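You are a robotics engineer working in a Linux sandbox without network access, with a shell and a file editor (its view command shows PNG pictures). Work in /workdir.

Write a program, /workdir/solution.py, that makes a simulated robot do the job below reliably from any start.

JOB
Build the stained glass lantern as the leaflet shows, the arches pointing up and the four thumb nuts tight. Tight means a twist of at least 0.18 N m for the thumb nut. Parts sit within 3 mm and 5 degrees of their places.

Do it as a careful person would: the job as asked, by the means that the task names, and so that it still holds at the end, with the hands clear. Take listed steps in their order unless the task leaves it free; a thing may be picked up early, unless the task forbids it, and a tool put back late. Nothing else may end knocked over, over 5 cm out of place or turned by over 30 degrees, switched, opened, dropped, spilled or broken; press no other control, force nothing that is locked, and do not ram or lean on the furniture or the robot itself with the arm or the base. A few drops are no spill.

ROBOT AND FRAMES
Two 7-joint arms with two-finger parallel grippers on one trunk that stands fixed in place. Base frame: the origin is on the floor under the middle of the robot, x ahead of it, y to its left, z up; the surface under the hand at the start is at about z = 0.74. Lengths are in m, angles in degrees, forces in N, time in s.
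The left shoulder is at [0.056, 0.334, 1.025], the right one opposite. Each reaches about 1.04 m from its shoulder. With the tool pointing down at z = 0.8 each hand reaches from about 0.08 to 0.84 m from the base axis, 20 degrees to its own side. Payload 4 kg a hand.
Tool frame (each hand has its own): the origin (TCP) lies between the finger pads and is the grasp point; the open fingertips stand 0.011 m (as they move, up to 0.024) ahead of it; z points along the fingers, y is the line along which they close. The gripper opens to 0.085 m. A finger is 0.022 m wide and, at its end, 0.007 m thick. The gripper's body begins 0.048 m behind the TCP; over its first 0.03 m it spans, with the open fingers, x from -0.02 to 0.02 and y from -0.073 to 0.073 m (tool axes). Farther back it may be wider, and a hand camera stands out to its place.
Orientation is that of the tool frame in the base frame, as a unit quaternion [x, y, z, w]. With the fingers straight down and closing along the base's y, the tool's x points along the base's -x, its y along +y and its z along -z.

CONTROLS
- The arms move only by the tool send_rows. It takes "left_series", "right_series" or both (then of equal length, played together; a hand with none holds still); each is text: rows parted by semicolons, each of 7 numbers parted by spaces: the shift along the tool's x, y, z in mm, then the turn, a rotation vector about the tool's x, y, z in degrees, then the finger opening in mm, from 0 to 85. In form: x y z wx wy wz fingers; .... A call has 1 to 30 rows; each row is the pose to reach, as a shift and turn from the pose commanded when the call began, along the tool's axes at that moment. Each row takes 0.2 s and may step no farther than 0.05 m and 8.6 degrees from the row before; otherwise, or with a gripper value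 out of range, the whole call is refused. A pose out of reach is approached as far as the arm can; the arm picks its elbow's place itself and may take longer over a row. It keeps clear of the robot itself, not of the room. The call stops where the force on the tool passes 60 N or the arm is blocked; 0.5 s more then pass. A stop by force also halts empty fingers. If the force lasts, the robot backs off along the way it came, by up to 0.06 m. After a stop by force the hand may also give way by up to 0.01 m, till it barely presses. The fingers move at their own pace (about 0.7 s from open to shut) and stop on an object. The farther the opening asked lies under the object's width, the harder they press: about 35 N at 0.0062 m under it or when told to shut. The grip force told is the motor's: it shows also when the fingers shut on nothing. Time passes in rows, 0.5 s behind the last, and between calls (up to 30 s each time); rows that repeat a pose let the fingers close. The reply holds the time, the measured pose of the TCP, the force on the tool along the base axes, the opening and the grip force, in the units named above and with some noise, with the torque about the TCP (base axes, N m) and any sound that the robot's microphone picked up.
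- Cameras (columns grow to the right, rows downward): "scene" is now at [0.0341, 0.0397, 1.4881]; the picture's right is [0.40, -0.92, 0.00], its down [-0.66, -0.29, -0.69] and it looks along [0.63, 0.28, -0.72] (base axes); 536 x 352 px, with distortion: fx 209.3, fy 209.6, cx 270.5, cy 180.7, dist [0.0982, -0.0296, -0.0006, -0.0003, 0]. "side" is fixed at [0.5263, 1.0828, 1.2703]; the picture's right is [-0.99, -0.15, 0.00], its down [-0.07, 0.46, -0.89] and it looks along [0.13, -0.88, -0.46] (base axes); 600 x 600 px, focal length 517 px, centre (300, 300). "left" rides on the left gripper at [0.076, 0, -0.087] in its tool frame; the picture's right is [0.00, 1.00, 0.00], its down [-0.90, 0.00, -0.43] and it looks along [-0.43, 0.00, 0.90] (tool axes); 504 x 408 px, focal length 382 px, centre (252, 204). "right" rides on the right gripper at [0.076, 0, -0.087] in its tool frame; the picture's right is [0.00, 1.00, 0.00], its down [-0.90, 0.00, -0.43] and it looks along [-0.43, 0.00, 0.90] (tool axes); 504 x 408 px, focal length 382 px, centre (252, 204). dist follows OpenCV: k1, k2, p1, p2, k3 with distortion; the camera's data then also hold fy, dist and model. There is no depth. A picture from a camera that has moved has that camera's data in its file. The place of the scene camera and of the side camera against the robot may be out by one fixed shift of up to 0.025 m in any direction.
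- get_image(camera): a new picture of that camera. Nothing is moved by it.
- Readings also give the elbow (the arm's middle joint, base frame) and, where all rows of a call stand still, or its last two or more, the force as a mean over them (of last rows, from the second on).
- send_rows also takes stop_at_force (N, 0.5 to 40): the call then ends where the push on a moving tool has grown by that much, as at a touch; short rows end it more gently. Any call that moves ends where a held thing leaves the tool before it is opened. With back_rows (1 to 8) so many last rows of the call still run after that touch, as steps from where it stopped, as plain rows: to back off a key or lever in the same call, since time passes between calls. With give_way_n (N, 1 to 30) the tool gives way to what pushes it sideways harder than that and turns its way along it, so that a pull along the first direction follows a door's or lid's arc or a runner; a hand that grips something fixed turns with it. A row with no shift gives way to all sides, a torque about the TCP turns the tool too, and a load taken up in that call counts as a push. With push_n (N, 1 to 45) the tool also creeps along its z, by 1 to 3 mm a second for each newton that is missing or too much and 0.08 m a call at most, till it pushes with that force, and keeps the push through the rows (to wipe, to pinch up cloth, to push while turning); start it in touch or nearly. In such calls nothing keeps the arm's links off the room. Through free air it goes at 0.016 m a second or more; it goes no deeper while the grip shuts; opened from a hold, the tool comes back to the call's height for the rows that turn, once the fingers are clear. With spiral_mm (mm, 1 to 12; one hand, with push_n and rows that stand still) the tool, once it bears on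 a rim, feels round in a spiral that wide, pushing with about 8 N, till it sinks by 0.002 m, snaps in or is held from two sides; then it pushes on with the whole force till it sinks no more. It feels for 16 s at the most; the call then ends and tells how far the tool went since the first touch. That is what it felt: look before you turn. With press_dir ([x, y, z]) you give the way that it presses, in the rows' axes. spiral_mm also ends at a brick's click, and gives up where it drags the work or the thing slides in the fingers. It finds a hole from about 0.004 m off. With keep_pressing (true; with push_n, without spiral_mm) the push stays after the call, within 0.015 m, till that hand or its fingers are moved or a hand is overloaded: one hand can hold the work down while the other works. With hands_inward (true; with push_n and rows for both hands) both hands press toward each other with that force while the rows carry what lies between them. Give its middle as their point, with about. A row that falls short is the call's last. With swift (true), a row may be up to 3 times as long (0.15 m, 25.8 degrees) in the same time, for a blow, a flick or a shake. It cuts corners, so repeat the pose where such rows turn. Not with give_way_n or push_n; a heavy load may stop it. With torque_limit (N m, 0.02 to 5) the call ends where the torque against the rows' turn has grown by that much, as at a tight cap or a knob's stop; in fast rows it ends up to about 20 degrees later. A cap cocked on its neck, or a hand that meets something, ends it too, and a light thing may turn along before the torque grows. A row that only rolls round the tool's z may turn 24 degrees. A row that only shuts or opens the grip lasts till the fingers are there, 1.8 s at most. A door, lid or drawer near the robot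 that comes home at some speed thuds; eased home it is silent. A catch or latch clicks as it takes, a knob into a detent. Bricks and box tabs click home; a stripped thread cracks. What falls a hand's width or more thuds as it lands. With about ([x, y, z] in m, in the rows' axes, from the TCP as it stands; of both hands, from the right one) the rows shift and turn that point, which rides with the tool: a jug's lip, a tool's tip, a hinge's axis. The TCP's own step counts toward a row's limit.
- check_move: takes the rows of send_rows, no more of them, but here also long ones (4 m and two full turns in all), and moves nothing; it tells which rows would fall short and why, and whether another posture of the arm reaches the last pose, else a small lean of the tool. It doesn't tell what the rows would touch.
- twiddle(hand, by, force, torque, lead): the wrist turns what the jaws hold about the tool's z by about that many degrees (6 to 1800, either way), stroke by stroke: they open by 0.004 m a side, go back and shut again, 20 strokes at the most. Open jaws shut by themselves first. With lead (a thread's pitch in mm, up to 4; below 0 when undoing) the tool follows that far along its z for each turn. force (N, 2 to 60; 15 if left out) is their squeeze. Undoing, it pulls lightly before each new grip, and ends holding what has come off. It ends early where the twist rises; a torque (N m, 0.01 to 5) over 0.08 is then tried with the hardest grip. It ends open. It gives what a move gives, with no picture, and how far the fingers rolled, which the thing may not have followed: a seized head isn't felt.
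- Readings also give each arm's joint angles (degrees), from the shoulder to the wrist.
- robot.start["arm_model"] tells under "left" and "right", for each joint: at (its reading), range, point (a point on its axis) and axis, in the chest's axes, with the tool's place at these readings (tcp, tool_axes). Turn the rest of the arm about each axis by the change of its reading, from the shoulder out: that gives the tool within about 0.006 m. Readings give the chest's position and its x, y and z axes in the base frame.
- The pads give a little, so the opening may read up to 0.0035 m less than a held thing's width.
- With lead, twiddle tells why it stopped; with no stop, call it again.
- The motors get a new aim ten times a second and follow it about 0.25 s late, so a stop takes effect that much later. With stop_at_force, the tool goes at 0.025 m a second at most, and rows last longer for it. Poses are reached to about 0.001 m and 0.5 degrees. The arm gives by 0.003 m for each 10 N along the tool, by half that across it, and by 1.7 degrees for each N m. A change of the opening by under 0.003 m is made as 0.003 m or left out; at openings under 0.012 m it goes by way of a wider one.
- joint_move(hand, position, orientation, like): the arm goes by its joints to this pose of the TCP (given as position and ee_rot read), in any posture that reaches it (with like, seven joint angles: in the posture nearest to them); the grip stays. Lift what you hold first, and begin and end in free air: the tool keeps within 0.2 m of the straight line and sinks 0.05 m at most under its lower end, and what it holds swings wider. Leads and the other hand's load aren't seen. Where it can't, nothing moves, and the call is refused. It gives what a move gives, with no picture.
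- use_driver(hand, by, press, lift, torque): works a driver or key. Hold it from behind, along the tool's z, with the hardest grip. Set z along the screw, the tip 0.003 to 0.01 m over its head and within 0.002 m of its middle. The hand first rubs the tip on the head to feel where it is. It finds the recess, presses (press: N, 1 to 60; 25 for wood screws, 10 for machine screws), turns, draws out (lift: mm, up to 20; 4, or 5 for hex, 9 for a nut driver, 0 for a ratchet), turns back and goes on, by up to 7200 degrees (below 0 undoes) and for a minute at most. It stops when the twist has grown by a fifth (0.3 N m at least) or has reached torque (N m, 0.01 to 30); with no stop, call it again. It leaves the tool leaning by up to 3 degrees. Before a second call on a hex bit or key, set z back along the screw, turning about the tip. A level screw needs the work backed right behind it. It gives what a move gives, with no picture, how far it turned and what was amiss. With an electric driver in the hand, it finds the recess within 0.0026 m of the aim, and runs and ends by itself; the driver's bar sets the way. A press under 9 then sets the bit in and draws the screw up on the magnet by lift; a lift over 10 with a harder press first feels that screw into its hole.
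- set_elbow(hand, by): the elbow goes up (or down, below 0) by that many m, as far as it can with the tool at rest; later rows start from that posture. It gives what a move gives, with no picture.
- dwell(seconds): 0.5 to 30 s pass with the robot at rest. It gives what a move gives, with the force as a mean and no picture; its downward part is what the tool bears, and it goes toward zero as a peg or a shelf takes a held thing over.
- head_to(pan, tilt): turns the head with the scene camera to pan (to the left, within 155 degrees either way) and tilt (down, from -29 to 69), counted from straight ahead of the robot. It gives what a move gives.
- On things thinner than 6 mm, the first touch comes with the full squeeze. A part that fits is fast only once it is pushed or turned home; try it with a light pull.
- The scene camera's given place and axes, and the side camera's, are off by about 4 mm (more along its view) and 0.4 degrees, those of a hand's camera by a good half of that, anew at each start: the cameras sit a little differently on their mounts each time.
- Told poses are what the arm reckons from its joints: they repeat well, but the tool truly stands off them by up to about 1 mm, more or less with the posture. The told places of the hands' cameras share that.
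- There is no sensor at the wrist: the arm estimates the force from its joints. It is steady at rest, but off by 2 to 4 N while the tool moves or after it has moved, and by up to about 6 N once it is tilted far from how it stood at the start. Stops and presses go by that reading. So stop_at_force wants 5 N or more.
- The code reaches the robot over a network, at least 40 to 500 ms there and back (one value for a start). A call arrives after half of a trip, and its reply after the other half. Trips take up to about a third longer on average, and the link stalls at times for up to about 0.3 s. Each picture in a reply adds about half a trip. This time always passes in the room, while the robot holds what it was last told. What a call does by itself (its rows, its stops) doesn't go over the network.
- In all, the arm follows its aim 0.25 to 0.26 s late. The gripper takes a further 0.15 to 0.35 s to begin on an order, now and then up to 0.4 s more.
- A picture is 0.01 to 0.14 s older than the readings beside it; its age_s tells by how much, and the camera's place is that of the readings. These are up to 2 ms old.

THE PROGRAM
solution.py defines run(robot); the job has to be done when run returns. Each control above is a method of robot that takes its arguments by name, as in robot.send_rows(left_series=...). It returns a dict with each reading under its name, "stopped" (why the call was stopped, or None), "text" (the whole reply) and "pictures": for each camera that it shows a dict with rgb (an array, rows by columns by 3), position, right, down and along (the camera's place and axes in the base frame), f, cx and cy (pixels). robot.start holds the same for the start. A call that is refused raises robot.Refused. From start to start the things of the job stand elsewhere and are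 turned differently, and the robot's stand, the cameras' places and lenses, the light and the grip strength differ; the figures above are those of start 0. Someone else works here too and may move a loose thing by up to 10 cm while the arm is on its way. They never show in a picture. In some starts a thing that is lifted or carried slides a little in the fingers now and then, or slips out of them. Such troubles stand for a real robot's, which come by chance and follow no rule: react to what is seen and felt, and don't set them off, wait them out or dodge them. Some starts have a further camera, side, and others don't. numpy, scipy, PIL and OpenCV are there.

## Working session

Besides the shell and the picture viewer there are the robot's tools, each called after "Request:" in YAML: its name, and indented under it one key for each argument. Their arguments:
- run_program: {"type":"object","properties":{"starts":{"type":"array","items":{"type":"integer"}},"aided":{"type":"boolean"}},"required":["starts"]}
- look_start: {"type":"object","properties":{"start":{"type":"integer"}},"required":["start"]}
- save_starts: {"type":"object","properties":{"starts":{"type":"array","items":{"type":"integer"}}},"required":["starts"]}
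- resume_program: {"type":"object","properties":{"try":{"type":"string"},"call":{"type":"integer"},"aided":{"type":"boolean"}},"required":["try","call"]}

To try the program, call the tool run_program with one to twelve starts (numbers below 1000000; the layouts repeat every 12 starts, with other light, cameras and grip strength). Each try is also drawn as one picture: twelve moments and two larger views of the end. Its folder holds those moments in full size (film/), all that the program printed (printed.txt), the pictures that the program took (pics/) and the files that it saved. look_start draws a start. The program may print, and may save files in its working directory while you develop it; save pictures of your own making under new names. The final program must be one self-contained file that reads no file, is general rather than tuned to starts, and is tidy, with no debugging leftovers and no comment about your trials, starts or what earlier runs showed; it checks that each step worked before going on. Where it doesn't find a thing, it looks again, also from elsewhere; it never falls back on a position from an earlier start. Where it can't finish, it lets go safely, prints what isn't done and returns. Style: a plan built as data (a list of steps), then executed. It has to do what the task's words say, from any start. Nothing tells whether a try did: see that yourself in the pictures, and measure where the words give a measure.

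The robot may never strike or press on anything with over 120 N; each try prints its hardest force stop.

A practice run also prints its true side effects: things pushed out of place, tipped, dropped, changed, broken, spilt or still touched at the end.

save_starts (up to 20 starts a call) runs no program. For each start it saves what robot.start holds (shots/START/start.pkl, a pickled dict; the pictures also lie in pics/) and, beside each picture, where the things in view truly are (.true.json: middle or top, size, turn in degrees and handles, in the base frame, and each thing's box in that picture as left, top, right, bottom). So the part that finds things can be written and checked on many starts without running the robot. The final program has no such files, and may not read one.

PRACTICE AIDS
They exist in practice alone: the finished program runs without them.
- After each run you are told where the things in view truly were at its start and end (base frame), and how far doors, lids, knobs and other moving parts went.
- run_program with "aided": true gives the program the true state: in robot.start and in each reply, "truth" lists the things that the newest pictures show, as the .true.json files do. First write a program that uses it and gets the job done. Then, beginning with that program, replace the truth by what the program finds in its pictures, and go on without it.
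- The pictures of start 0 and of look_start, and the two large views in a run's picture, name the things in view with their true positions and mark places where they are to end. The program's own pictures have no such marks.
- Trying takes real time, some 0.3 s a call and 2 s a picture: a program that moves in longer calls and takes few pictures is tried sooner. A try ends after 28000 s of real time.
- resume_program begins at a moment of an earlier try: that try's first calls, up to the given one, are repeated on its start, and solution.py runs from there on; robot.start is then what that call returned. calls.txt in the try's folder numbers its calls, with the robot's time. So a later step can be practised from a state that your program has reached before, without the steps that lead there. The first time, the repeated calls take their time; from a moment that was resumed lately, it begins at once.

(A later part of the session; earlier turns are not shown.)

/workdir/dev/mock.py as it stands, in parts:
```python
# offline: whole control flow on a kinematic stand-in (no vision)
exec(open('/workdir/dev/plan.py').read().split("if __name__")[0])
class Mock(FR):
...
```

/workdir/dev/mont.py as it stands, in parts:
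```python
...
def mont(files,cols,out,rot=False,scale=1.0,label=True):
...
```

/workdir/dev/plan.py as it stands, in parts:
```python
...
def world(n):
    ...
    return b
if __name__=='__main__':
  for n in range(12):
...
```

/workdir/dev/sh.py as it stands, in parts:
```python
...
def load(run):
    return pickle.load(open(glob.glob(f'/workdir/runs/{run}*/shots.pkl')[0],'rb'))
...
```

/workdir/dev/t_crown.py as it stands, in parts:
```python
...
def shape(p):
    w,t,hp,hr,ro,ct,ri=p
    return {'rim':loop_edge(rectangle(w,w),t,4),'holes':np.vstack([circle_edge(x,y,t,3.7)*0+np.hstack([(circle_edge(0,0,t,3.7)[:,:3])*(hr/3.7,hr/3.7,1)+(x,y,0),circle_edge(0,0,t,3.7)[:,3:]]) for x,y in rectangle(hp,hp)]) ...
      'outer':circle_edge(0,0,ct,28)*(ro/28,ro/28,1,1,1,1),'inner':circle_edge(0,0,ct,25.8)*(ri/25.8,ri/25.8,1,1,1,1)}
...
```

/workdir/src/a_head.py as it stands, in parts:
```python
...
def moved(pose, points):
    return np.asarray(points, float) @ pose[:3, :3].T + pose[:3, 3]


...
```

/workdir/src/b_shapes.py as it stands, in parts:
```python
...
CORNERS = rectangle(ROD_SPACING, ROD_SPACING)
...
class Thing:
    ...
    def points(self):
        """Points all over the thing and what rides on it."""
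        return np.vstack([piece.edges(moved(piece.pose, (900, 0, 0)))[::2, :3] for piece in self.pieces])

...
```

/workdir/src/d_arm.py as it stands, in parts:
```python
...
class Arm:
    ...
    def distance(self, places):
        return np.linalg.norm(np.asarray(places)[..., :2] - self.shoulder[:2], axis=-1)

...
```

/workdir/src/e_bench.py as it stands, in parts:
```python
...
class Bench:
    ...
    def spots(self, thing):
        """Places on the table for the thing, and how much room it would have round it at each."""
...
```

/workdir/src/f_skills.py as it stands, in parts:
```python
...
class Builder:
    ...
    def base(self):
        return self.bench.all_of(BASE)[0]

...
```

View /workdir/v/m.png

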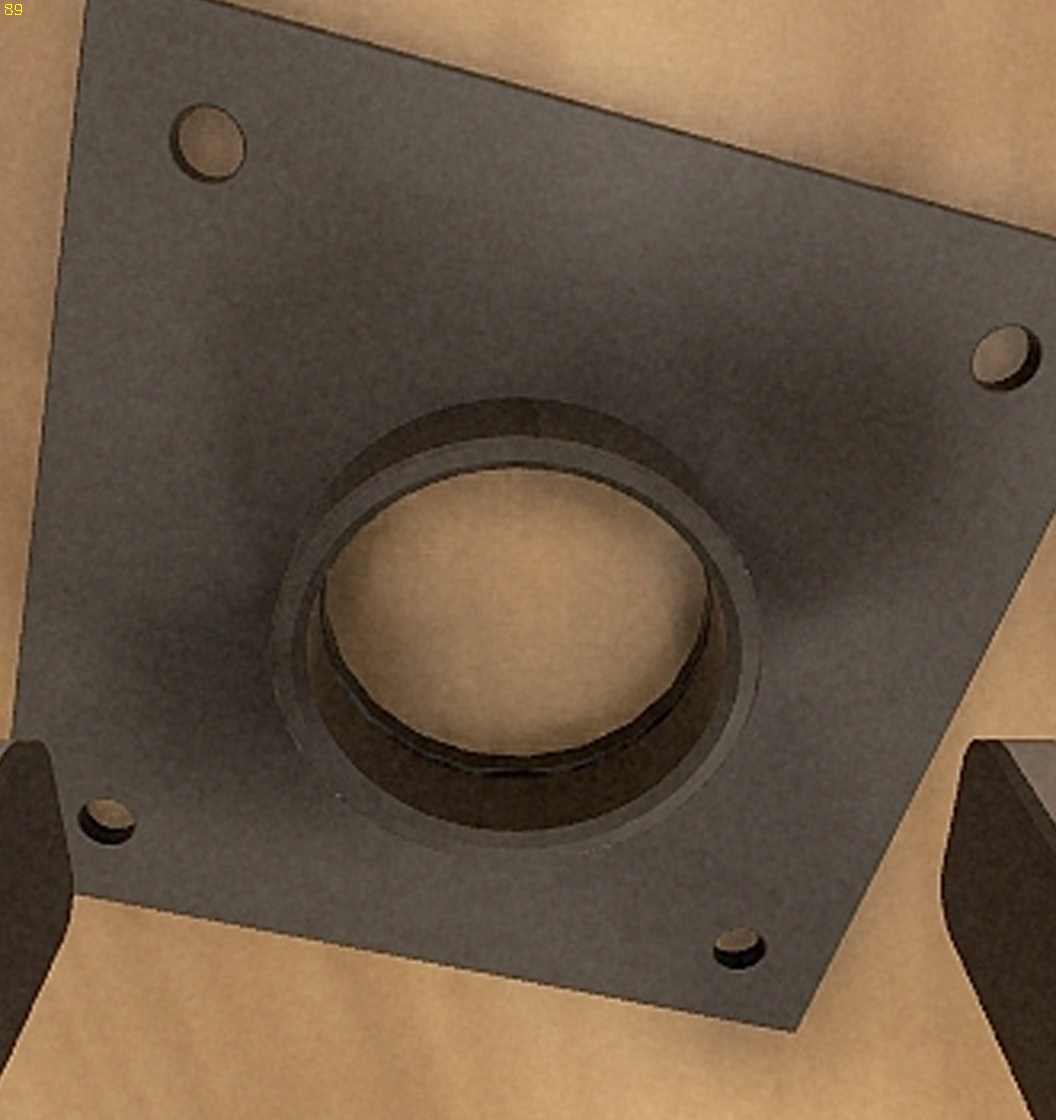

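```bash
cd /workdir && grep -B3 'base is not where' runs/013_start47/log.txt runs/013_start37/log.txt | grep -v '~~' | cut -c1-200 | head -14; grep -h 'face_front\|plaque' runs/013*/log.txt | cut -c1-120; grep -B4 -A8 'missed' runs/013_start37/log.txt | cut -c1-170; sed -n '/study_base/,/plaque/p' runs/013_start41/log.txt | head -12 | cut -c1-170
```

```text
runs/013_start47/log.txt-   take ('left', 'tilt 0 roll -1 spare 185 gap 25.5', array([ 0.4, -1.9,  0.8]), array([ 18.1,  51.5, -18. ,  84.6,  19.1,  46.8, -12.6]))
runs/013_start47/log.txt-   fit v132 thumb nut 0.66 n 98 d [0.39 0.02 1.06 0.   0.02 0.  ] at [681.67 199.33 896.38  -0.07   0.14   0.34]
runs/013_start47/log.txt-   fit v132 base 0.38 n 518 d [ 0.23 -0.36 -1.55  0.   -0.   -0.17] at [650.76 142.7  738.18   0.    -0.   -75.  ]
runs/013_start47/log.txt:!! TROUBLE in mount : the base is not where it was | call 406
--
runs/013_start47/log.txt-* mount thumb nut | call 412 t 893.0
runs/013_start47/log.txt-   fit v136 thumb nut 0.68 n 98 d [-0.23 -0.03  0.25  0.    0.06 -0.  ] at [683.62 200.58 897.01   0.03  -0.04  -0.04]
runs/013_start47/log.txt-   fit v136 base 0.37 n 519 d [-0.97 -0.78 -1.91  0.   -0.    0.09] at [650.91 142.93 738.09   0.    -0.   -75.  ]
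runs/013_start47/log.txt:!! TROUBLE in mount : the base is not where it was | call 414
--
runs/013_start47/log.txt-* mount thumb nut | call 420 t 920.9
runs/013_start47/log.txt-   fit v140 thumb nut 0.69 n 98 d [-0.17  0.05  0.16 -0.01  0.15  0.  ] at [683.83 200.27 897.05  -0.11  -0.1    0.2 ]
runs/013_start47/log.txt-   fit v140 base 0.42 n 538 d [-0.91 -0.88 -1.89  0.   -0.    0.15] at [650.72 142.88 738.11   0.    -0.   -75.03]
runs/013_start47/log.txt:!! TROUBLE in mount : the base is not where it was | call 422
   face_front (array([-0.03, -0.02,  0.01,  0.24], dtype=float32), array([647.4 , 198.85, 739.88,   0.  ,  -0.  ,  -1.84
   face_front (array([-0.02,  0.01, -0.  ,  0.24], dtype=float32), array([559.29, 101.75, 740.3 ,  -0.  ,  -0.  , -52.89
   face_front (array([ 0.13, -0.05, -0.01, -0.  ], dtype=float32), array([601.6 , 213.29, 740.12,  -0.  ,   0.  ,   9.57
   face_front (array([-0.03, -0.01,  0.27, -0.  ], dtype=float32), array([ 601.22,  153.4 ,  739.7 ,   -0.  ,    0.  , -
   face_front (array([-0.  ,  0.01,  0.01,  0.25], dtype=float32), array([515.39,  59.9 , 740.11,   0.  ,  -0.  , -77.05
!! TROUBLE in face_front : the plaque on the base was not found | call 45
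   face_front (array([-0.  , -0.01, -0.02,  0.23], dtype=float32), array([640.23, 176.05, 739.61,  -0.  ,  -0.  , -84.02
   face_front (array([-0.  , -0.01,  0.01,  0.33], dtype=float32), array([595.2 ,  56.45, 740.13,  -0.  ,  -0.  , -89.11
   face_front (array([ 0.01,  0.25, -0.  ,  0.01], dtype=float32), array([545.87,  75.79, 740.08,  -0.  ,   0.  ,  92.73
   face_front (array([ 0.01, -0.01, -0.01,  0.24], dtype=float32), array([651.12, 143.05, 739.73,  -0.  ,   0.  , -75.14
   inspect ('crown plate', array([ 0.1 ,  0.16,  0.16, -0.19,  0.33,  0.31]))
* mount thumb nut | call 296 t 606.5
   fit v97 thumb nut 0.98 n 90 d [ 4.16 -2.63 -0.75  0.   -0.    0.  ] at [699.31 145.3  739.25   0.    -0.     0.  ]
   fit v98 thumb nut 0.86 n 98 d [ 0.11  0.07 -0.73  0.   -0.    0.  ] at [699.42 145.38 739.27   0.    -0.     0.  ]
!! TROUBLE in take : the fingers missed the thumb nut | call 304
* recover | call 304 t 623.9
* mount thumb nut | call 306 t 627.3
   fit v99 thumb nut 0.00 n 89 d [ 0.  0.  0.  0.  0. -0.] at [699.42 145.38 740.     0.    -0.     0.  ]
!! TROUBLE in take : the thumb nut is not where it was | call 308
* recover | call 308 t 629.4
* find_again thumb nut | call 310 t 633.2
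   seek ('thumb nut', np.True_, array([776.01, 131.72, 740.  ,   0.  ,   0.  ,   0.  ]))
* mount thumb nut | call 316 t 649.5
* study_base | call 35 t 84.0
   fit v15 base 0.94 n 934 d [ 0.94 -4.01  0.71  0.    0.    4.64] at [644.94 175.99 740.71   0.     0.     9.57]
   fit v16 base 0.90 n 924 d [ 2.99  2.51  0.89  0.   -0.   -0.01] at [647.92 178.5  740.89   0.    -0.     9.56]
   fit v17 base 0.95 n 941 d [-1.05  3.49  0.77  0.   -0.    0.01] at [646.87 181.99 740.77   0.    -0.     9.57]
   fit v18 base 0.90 n 972 d [-4.02  0.7  -0.05  0.    0.   -0.02] at [642.84 182.7  739.95   0.     0.     9.55]
   fit v19 base 0.92 n 936 d [-1.79 -2.96  0.16 -0.    0.    0.03] at [641.06 179.74 740.16   0.     0.     9.58]
   calib [-0.12  0.94  0.92 -0.08  0.17  0.05] per view [2.1  1.93 0.31]
!! TROUBLE in face_front : the plaque on the base was not found | call 45
```

```bash
cd /workdir && python3 dev/ov.py 013_start47 132 -s 1.3; cp v/m.png v/a.png; python3 dev/ov.py 013_start41 15 17 19 -c 3 -s 0.86 ;cp v/m.png v/b.png; python3 dev/ov.py 013_start41 16 18 20 -c 3 -s 0.86 -n;  python3 -c "
import cv2,numpy as np
a=cv2.imread('v/a.png');b=np.vstack([cv2.imread('v/b.png'),cv2.imread('v/m.png')]);a=np.pad(a,((0,b.shape[0]-a.shape[0]),(0,0),(0,0)));cv2.imwrite('v/m.png',np.hstack([a,b]))"
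```

```text
Traceback (most recent call last):
  File "/workdir/dev/ov.py", line 28, in <module>
    v,T,out=fitted(S[i])
                   ~^^^
IndexError: list index out of range
```

View /workdir/v/m.png

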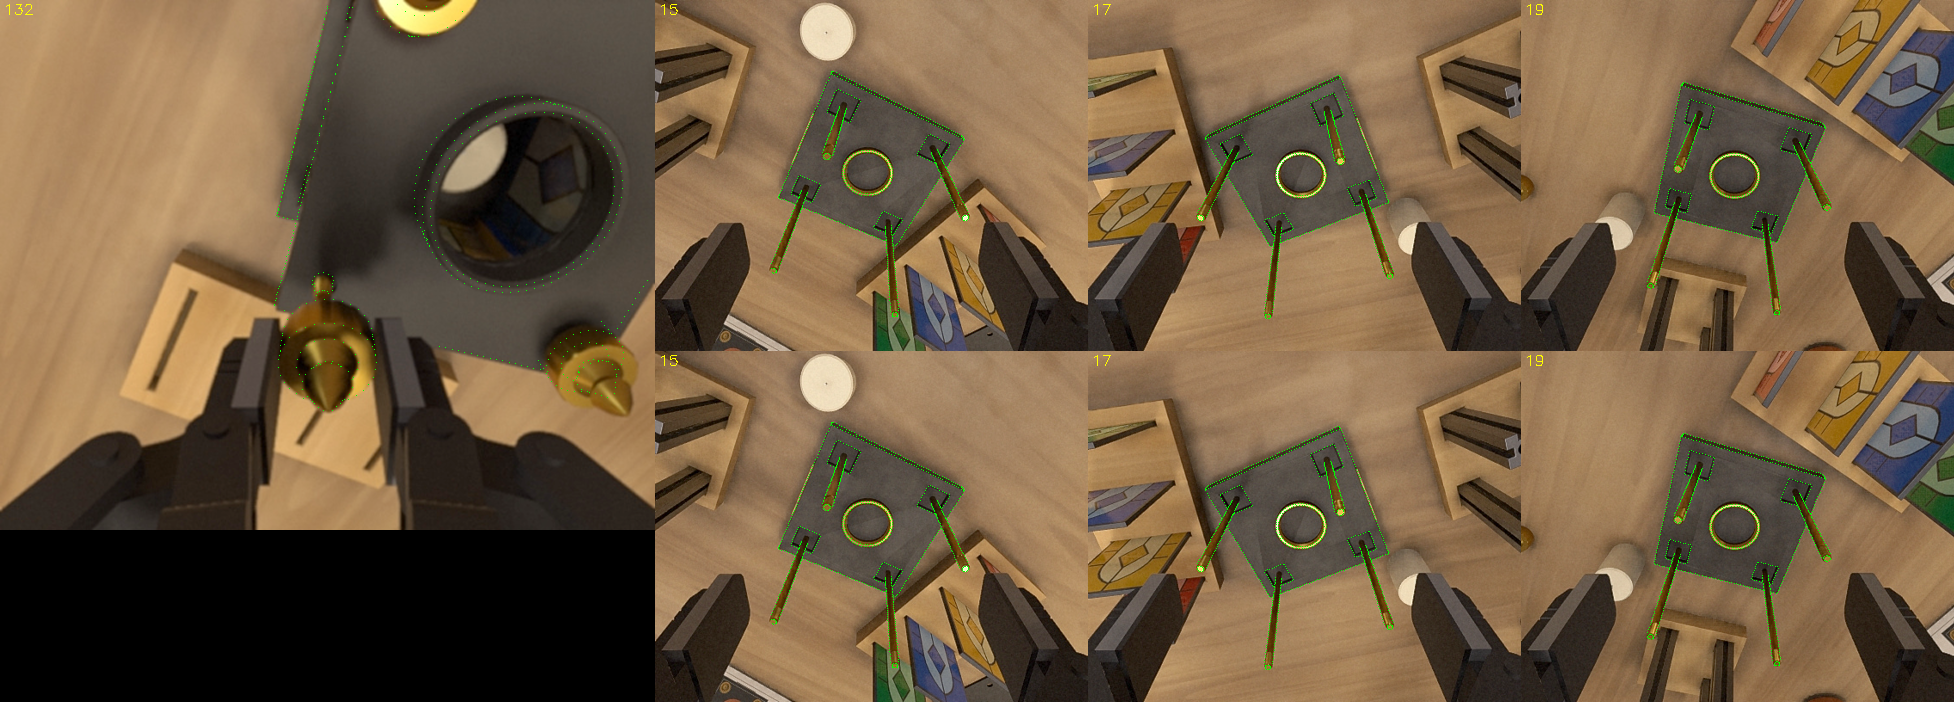

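```bash
cd /workdir && cat > dev/t_lay.py <<'E'
exec(open('/workdir/dev/plan.py').read().split("if __name__")[0])
ims=[]
for n in range(12):
    b=world(n); im=np.full((330,470,3),255,np.uint8)
    f=lambda p:np.int32(np.stack([(620-p[...,1])/2,(980-p[...,0])/2],-1))
    pl,room=b.bench.spots(b.base)
    for p,r in zip(f(pl),room):
        if r>3: cv2.circle(im,tuple(int(x) for x in p),1,(0,200,0),-1)
    for t in b.bench.things: cv2.polylines(im,[cv2.convexHull(f(t.points()))],True,(0,0,255) if t is b.base else (0,0,0),1)
    for a in b.rig.arms: cv2.circle(im,tuple(int(x) for x in f(a.shoulder)),315,(255,0,0),1)
    rods=moved(b.base.pose,[(x,y,0) for x,y in CORNERS]); d=np.min([a.distance(rods) for a in b.rig.arms],0).max()
    cv2.putText(im,'%d base %.0f rod %.0f'%(n,b.rig.arms[0].distance(b.base.place),d),(3,14),0,0.5,(0,0,0),1); ims.append(im)
mont(ims,4,'/workdir/v/m.png')
E
python3 dev/t_lay.py
```

```text
(no output)
```

View /workdir/v/m.png

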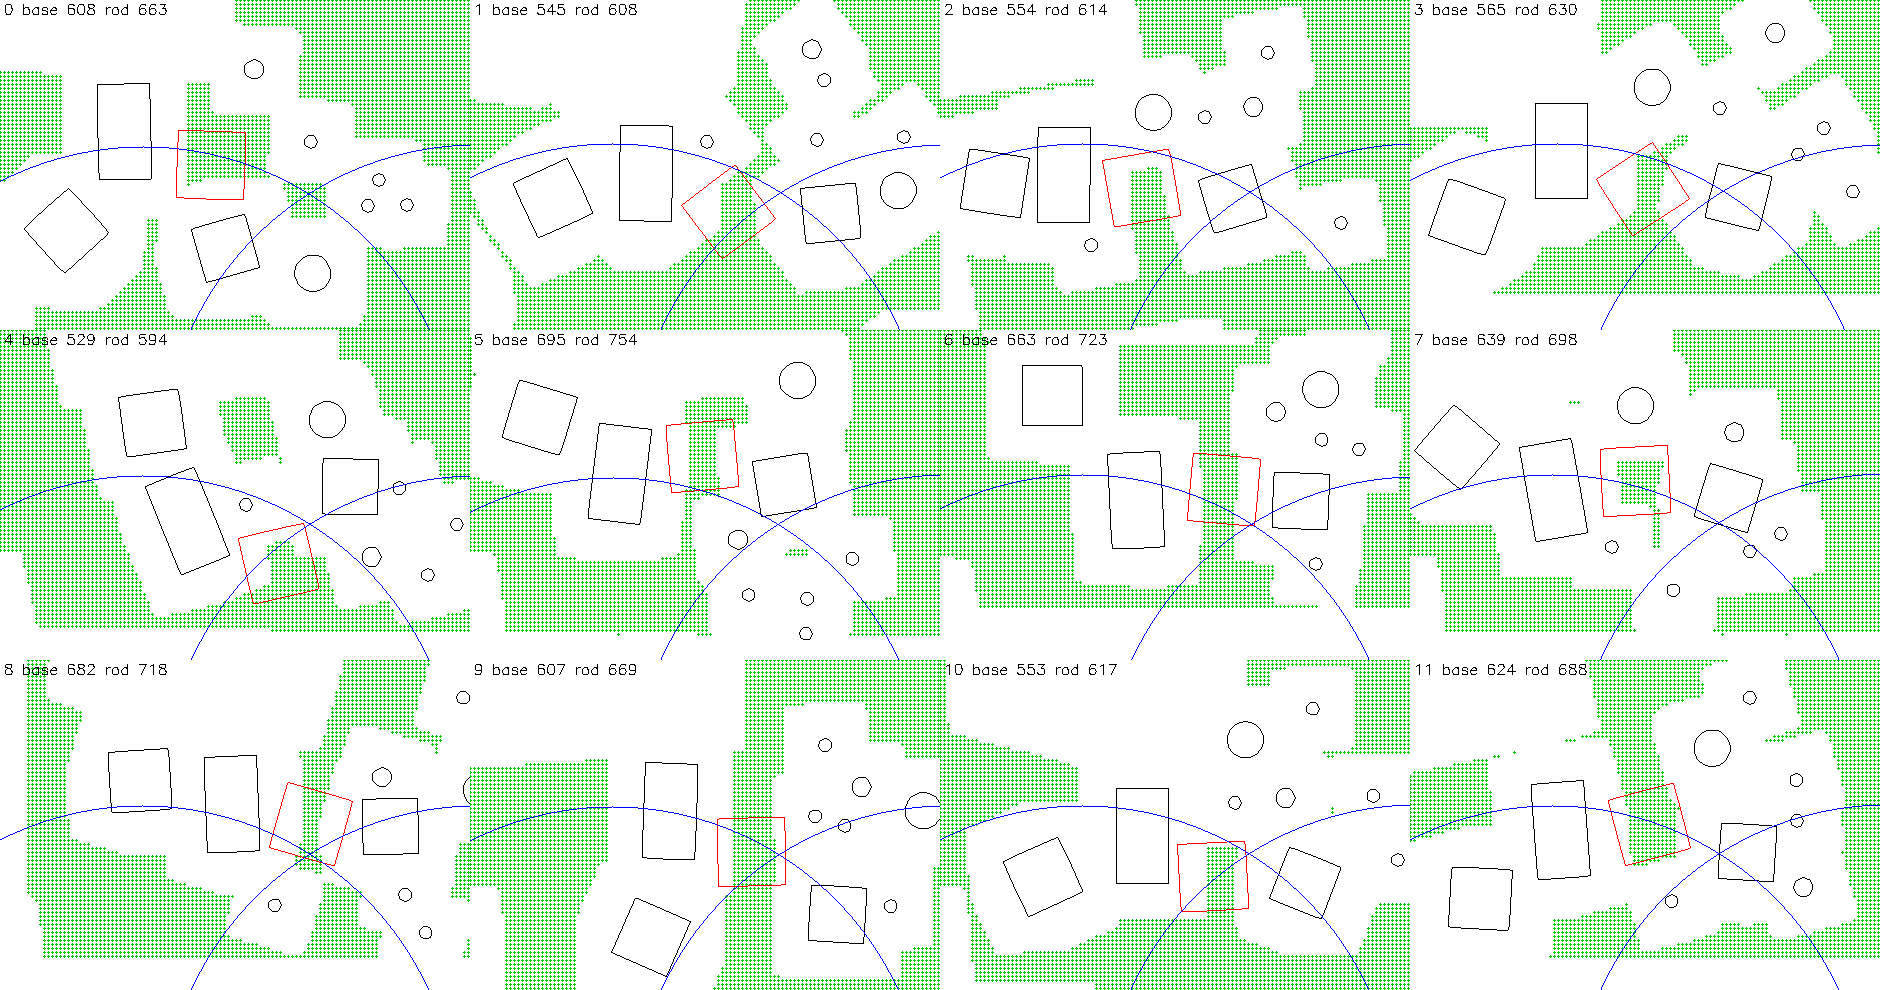

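```bash
cd /workdir && python3 - <<'E'
import pickle
d=pickle.load(open('shots/0/start.pkl','rb'))
print(d['arm_model']['left'])
E
grep -n check_move dev/*.py | head -5; grep -rl "would fall short\|check_move" runs/*/printed.txt runs/*/calls.txt runs/*/log.txt 2>/dev/null | head -4; python3 dev/ov.py 013_start46 102 103 104 -c 3 -s 1.2 -n
```

```text
{'at': [-40.7, 28.34, -72.09, 89.02, 27.12, 82.41, 146.97], 'range': [[-175.0, 175.0], [-126.0, 126.0], [-175.0, 175.0], [2.0, 145.0], [-175.0, 175.0], [-117.0, 117.0], [-175.0, 175.0]], 'point': [[0.06, 0.33, -0.1284], [0.0565, 0.3341, 0.0], [0.1281, 0.404, 0.1852], [0.201, 0.4642, 0.3732], [0.3716, 0.3468, 0.3488], [0.4596, 0.2895, 0.3349], [0.4597, 0.2893, 0.1675]], 'axis': [[0.0, 0.0, -1.0], [-0.6521, 0.7581, 0.0], [0.3599, 0.3096, 0.8801], [0.4344, 0.7793, -0.4517], [0.8317, -0.5395, -0.131], [0.5442, 0.8389, 0.0002], [0.001, -0.0005, -1.0]], 'slides': [False, False, False, False, False, False, False], 'tcp': [0.4598, 0.2892, 0.0254], 'tool_axes': [[-1.0, -0.0011, -0.001], [-0.0011, 1.0, -0.0005], [0.001, -0.0005, -1.0]]}
runs/007_start22/printed.txt
runs/007_start22/calls.txt
```

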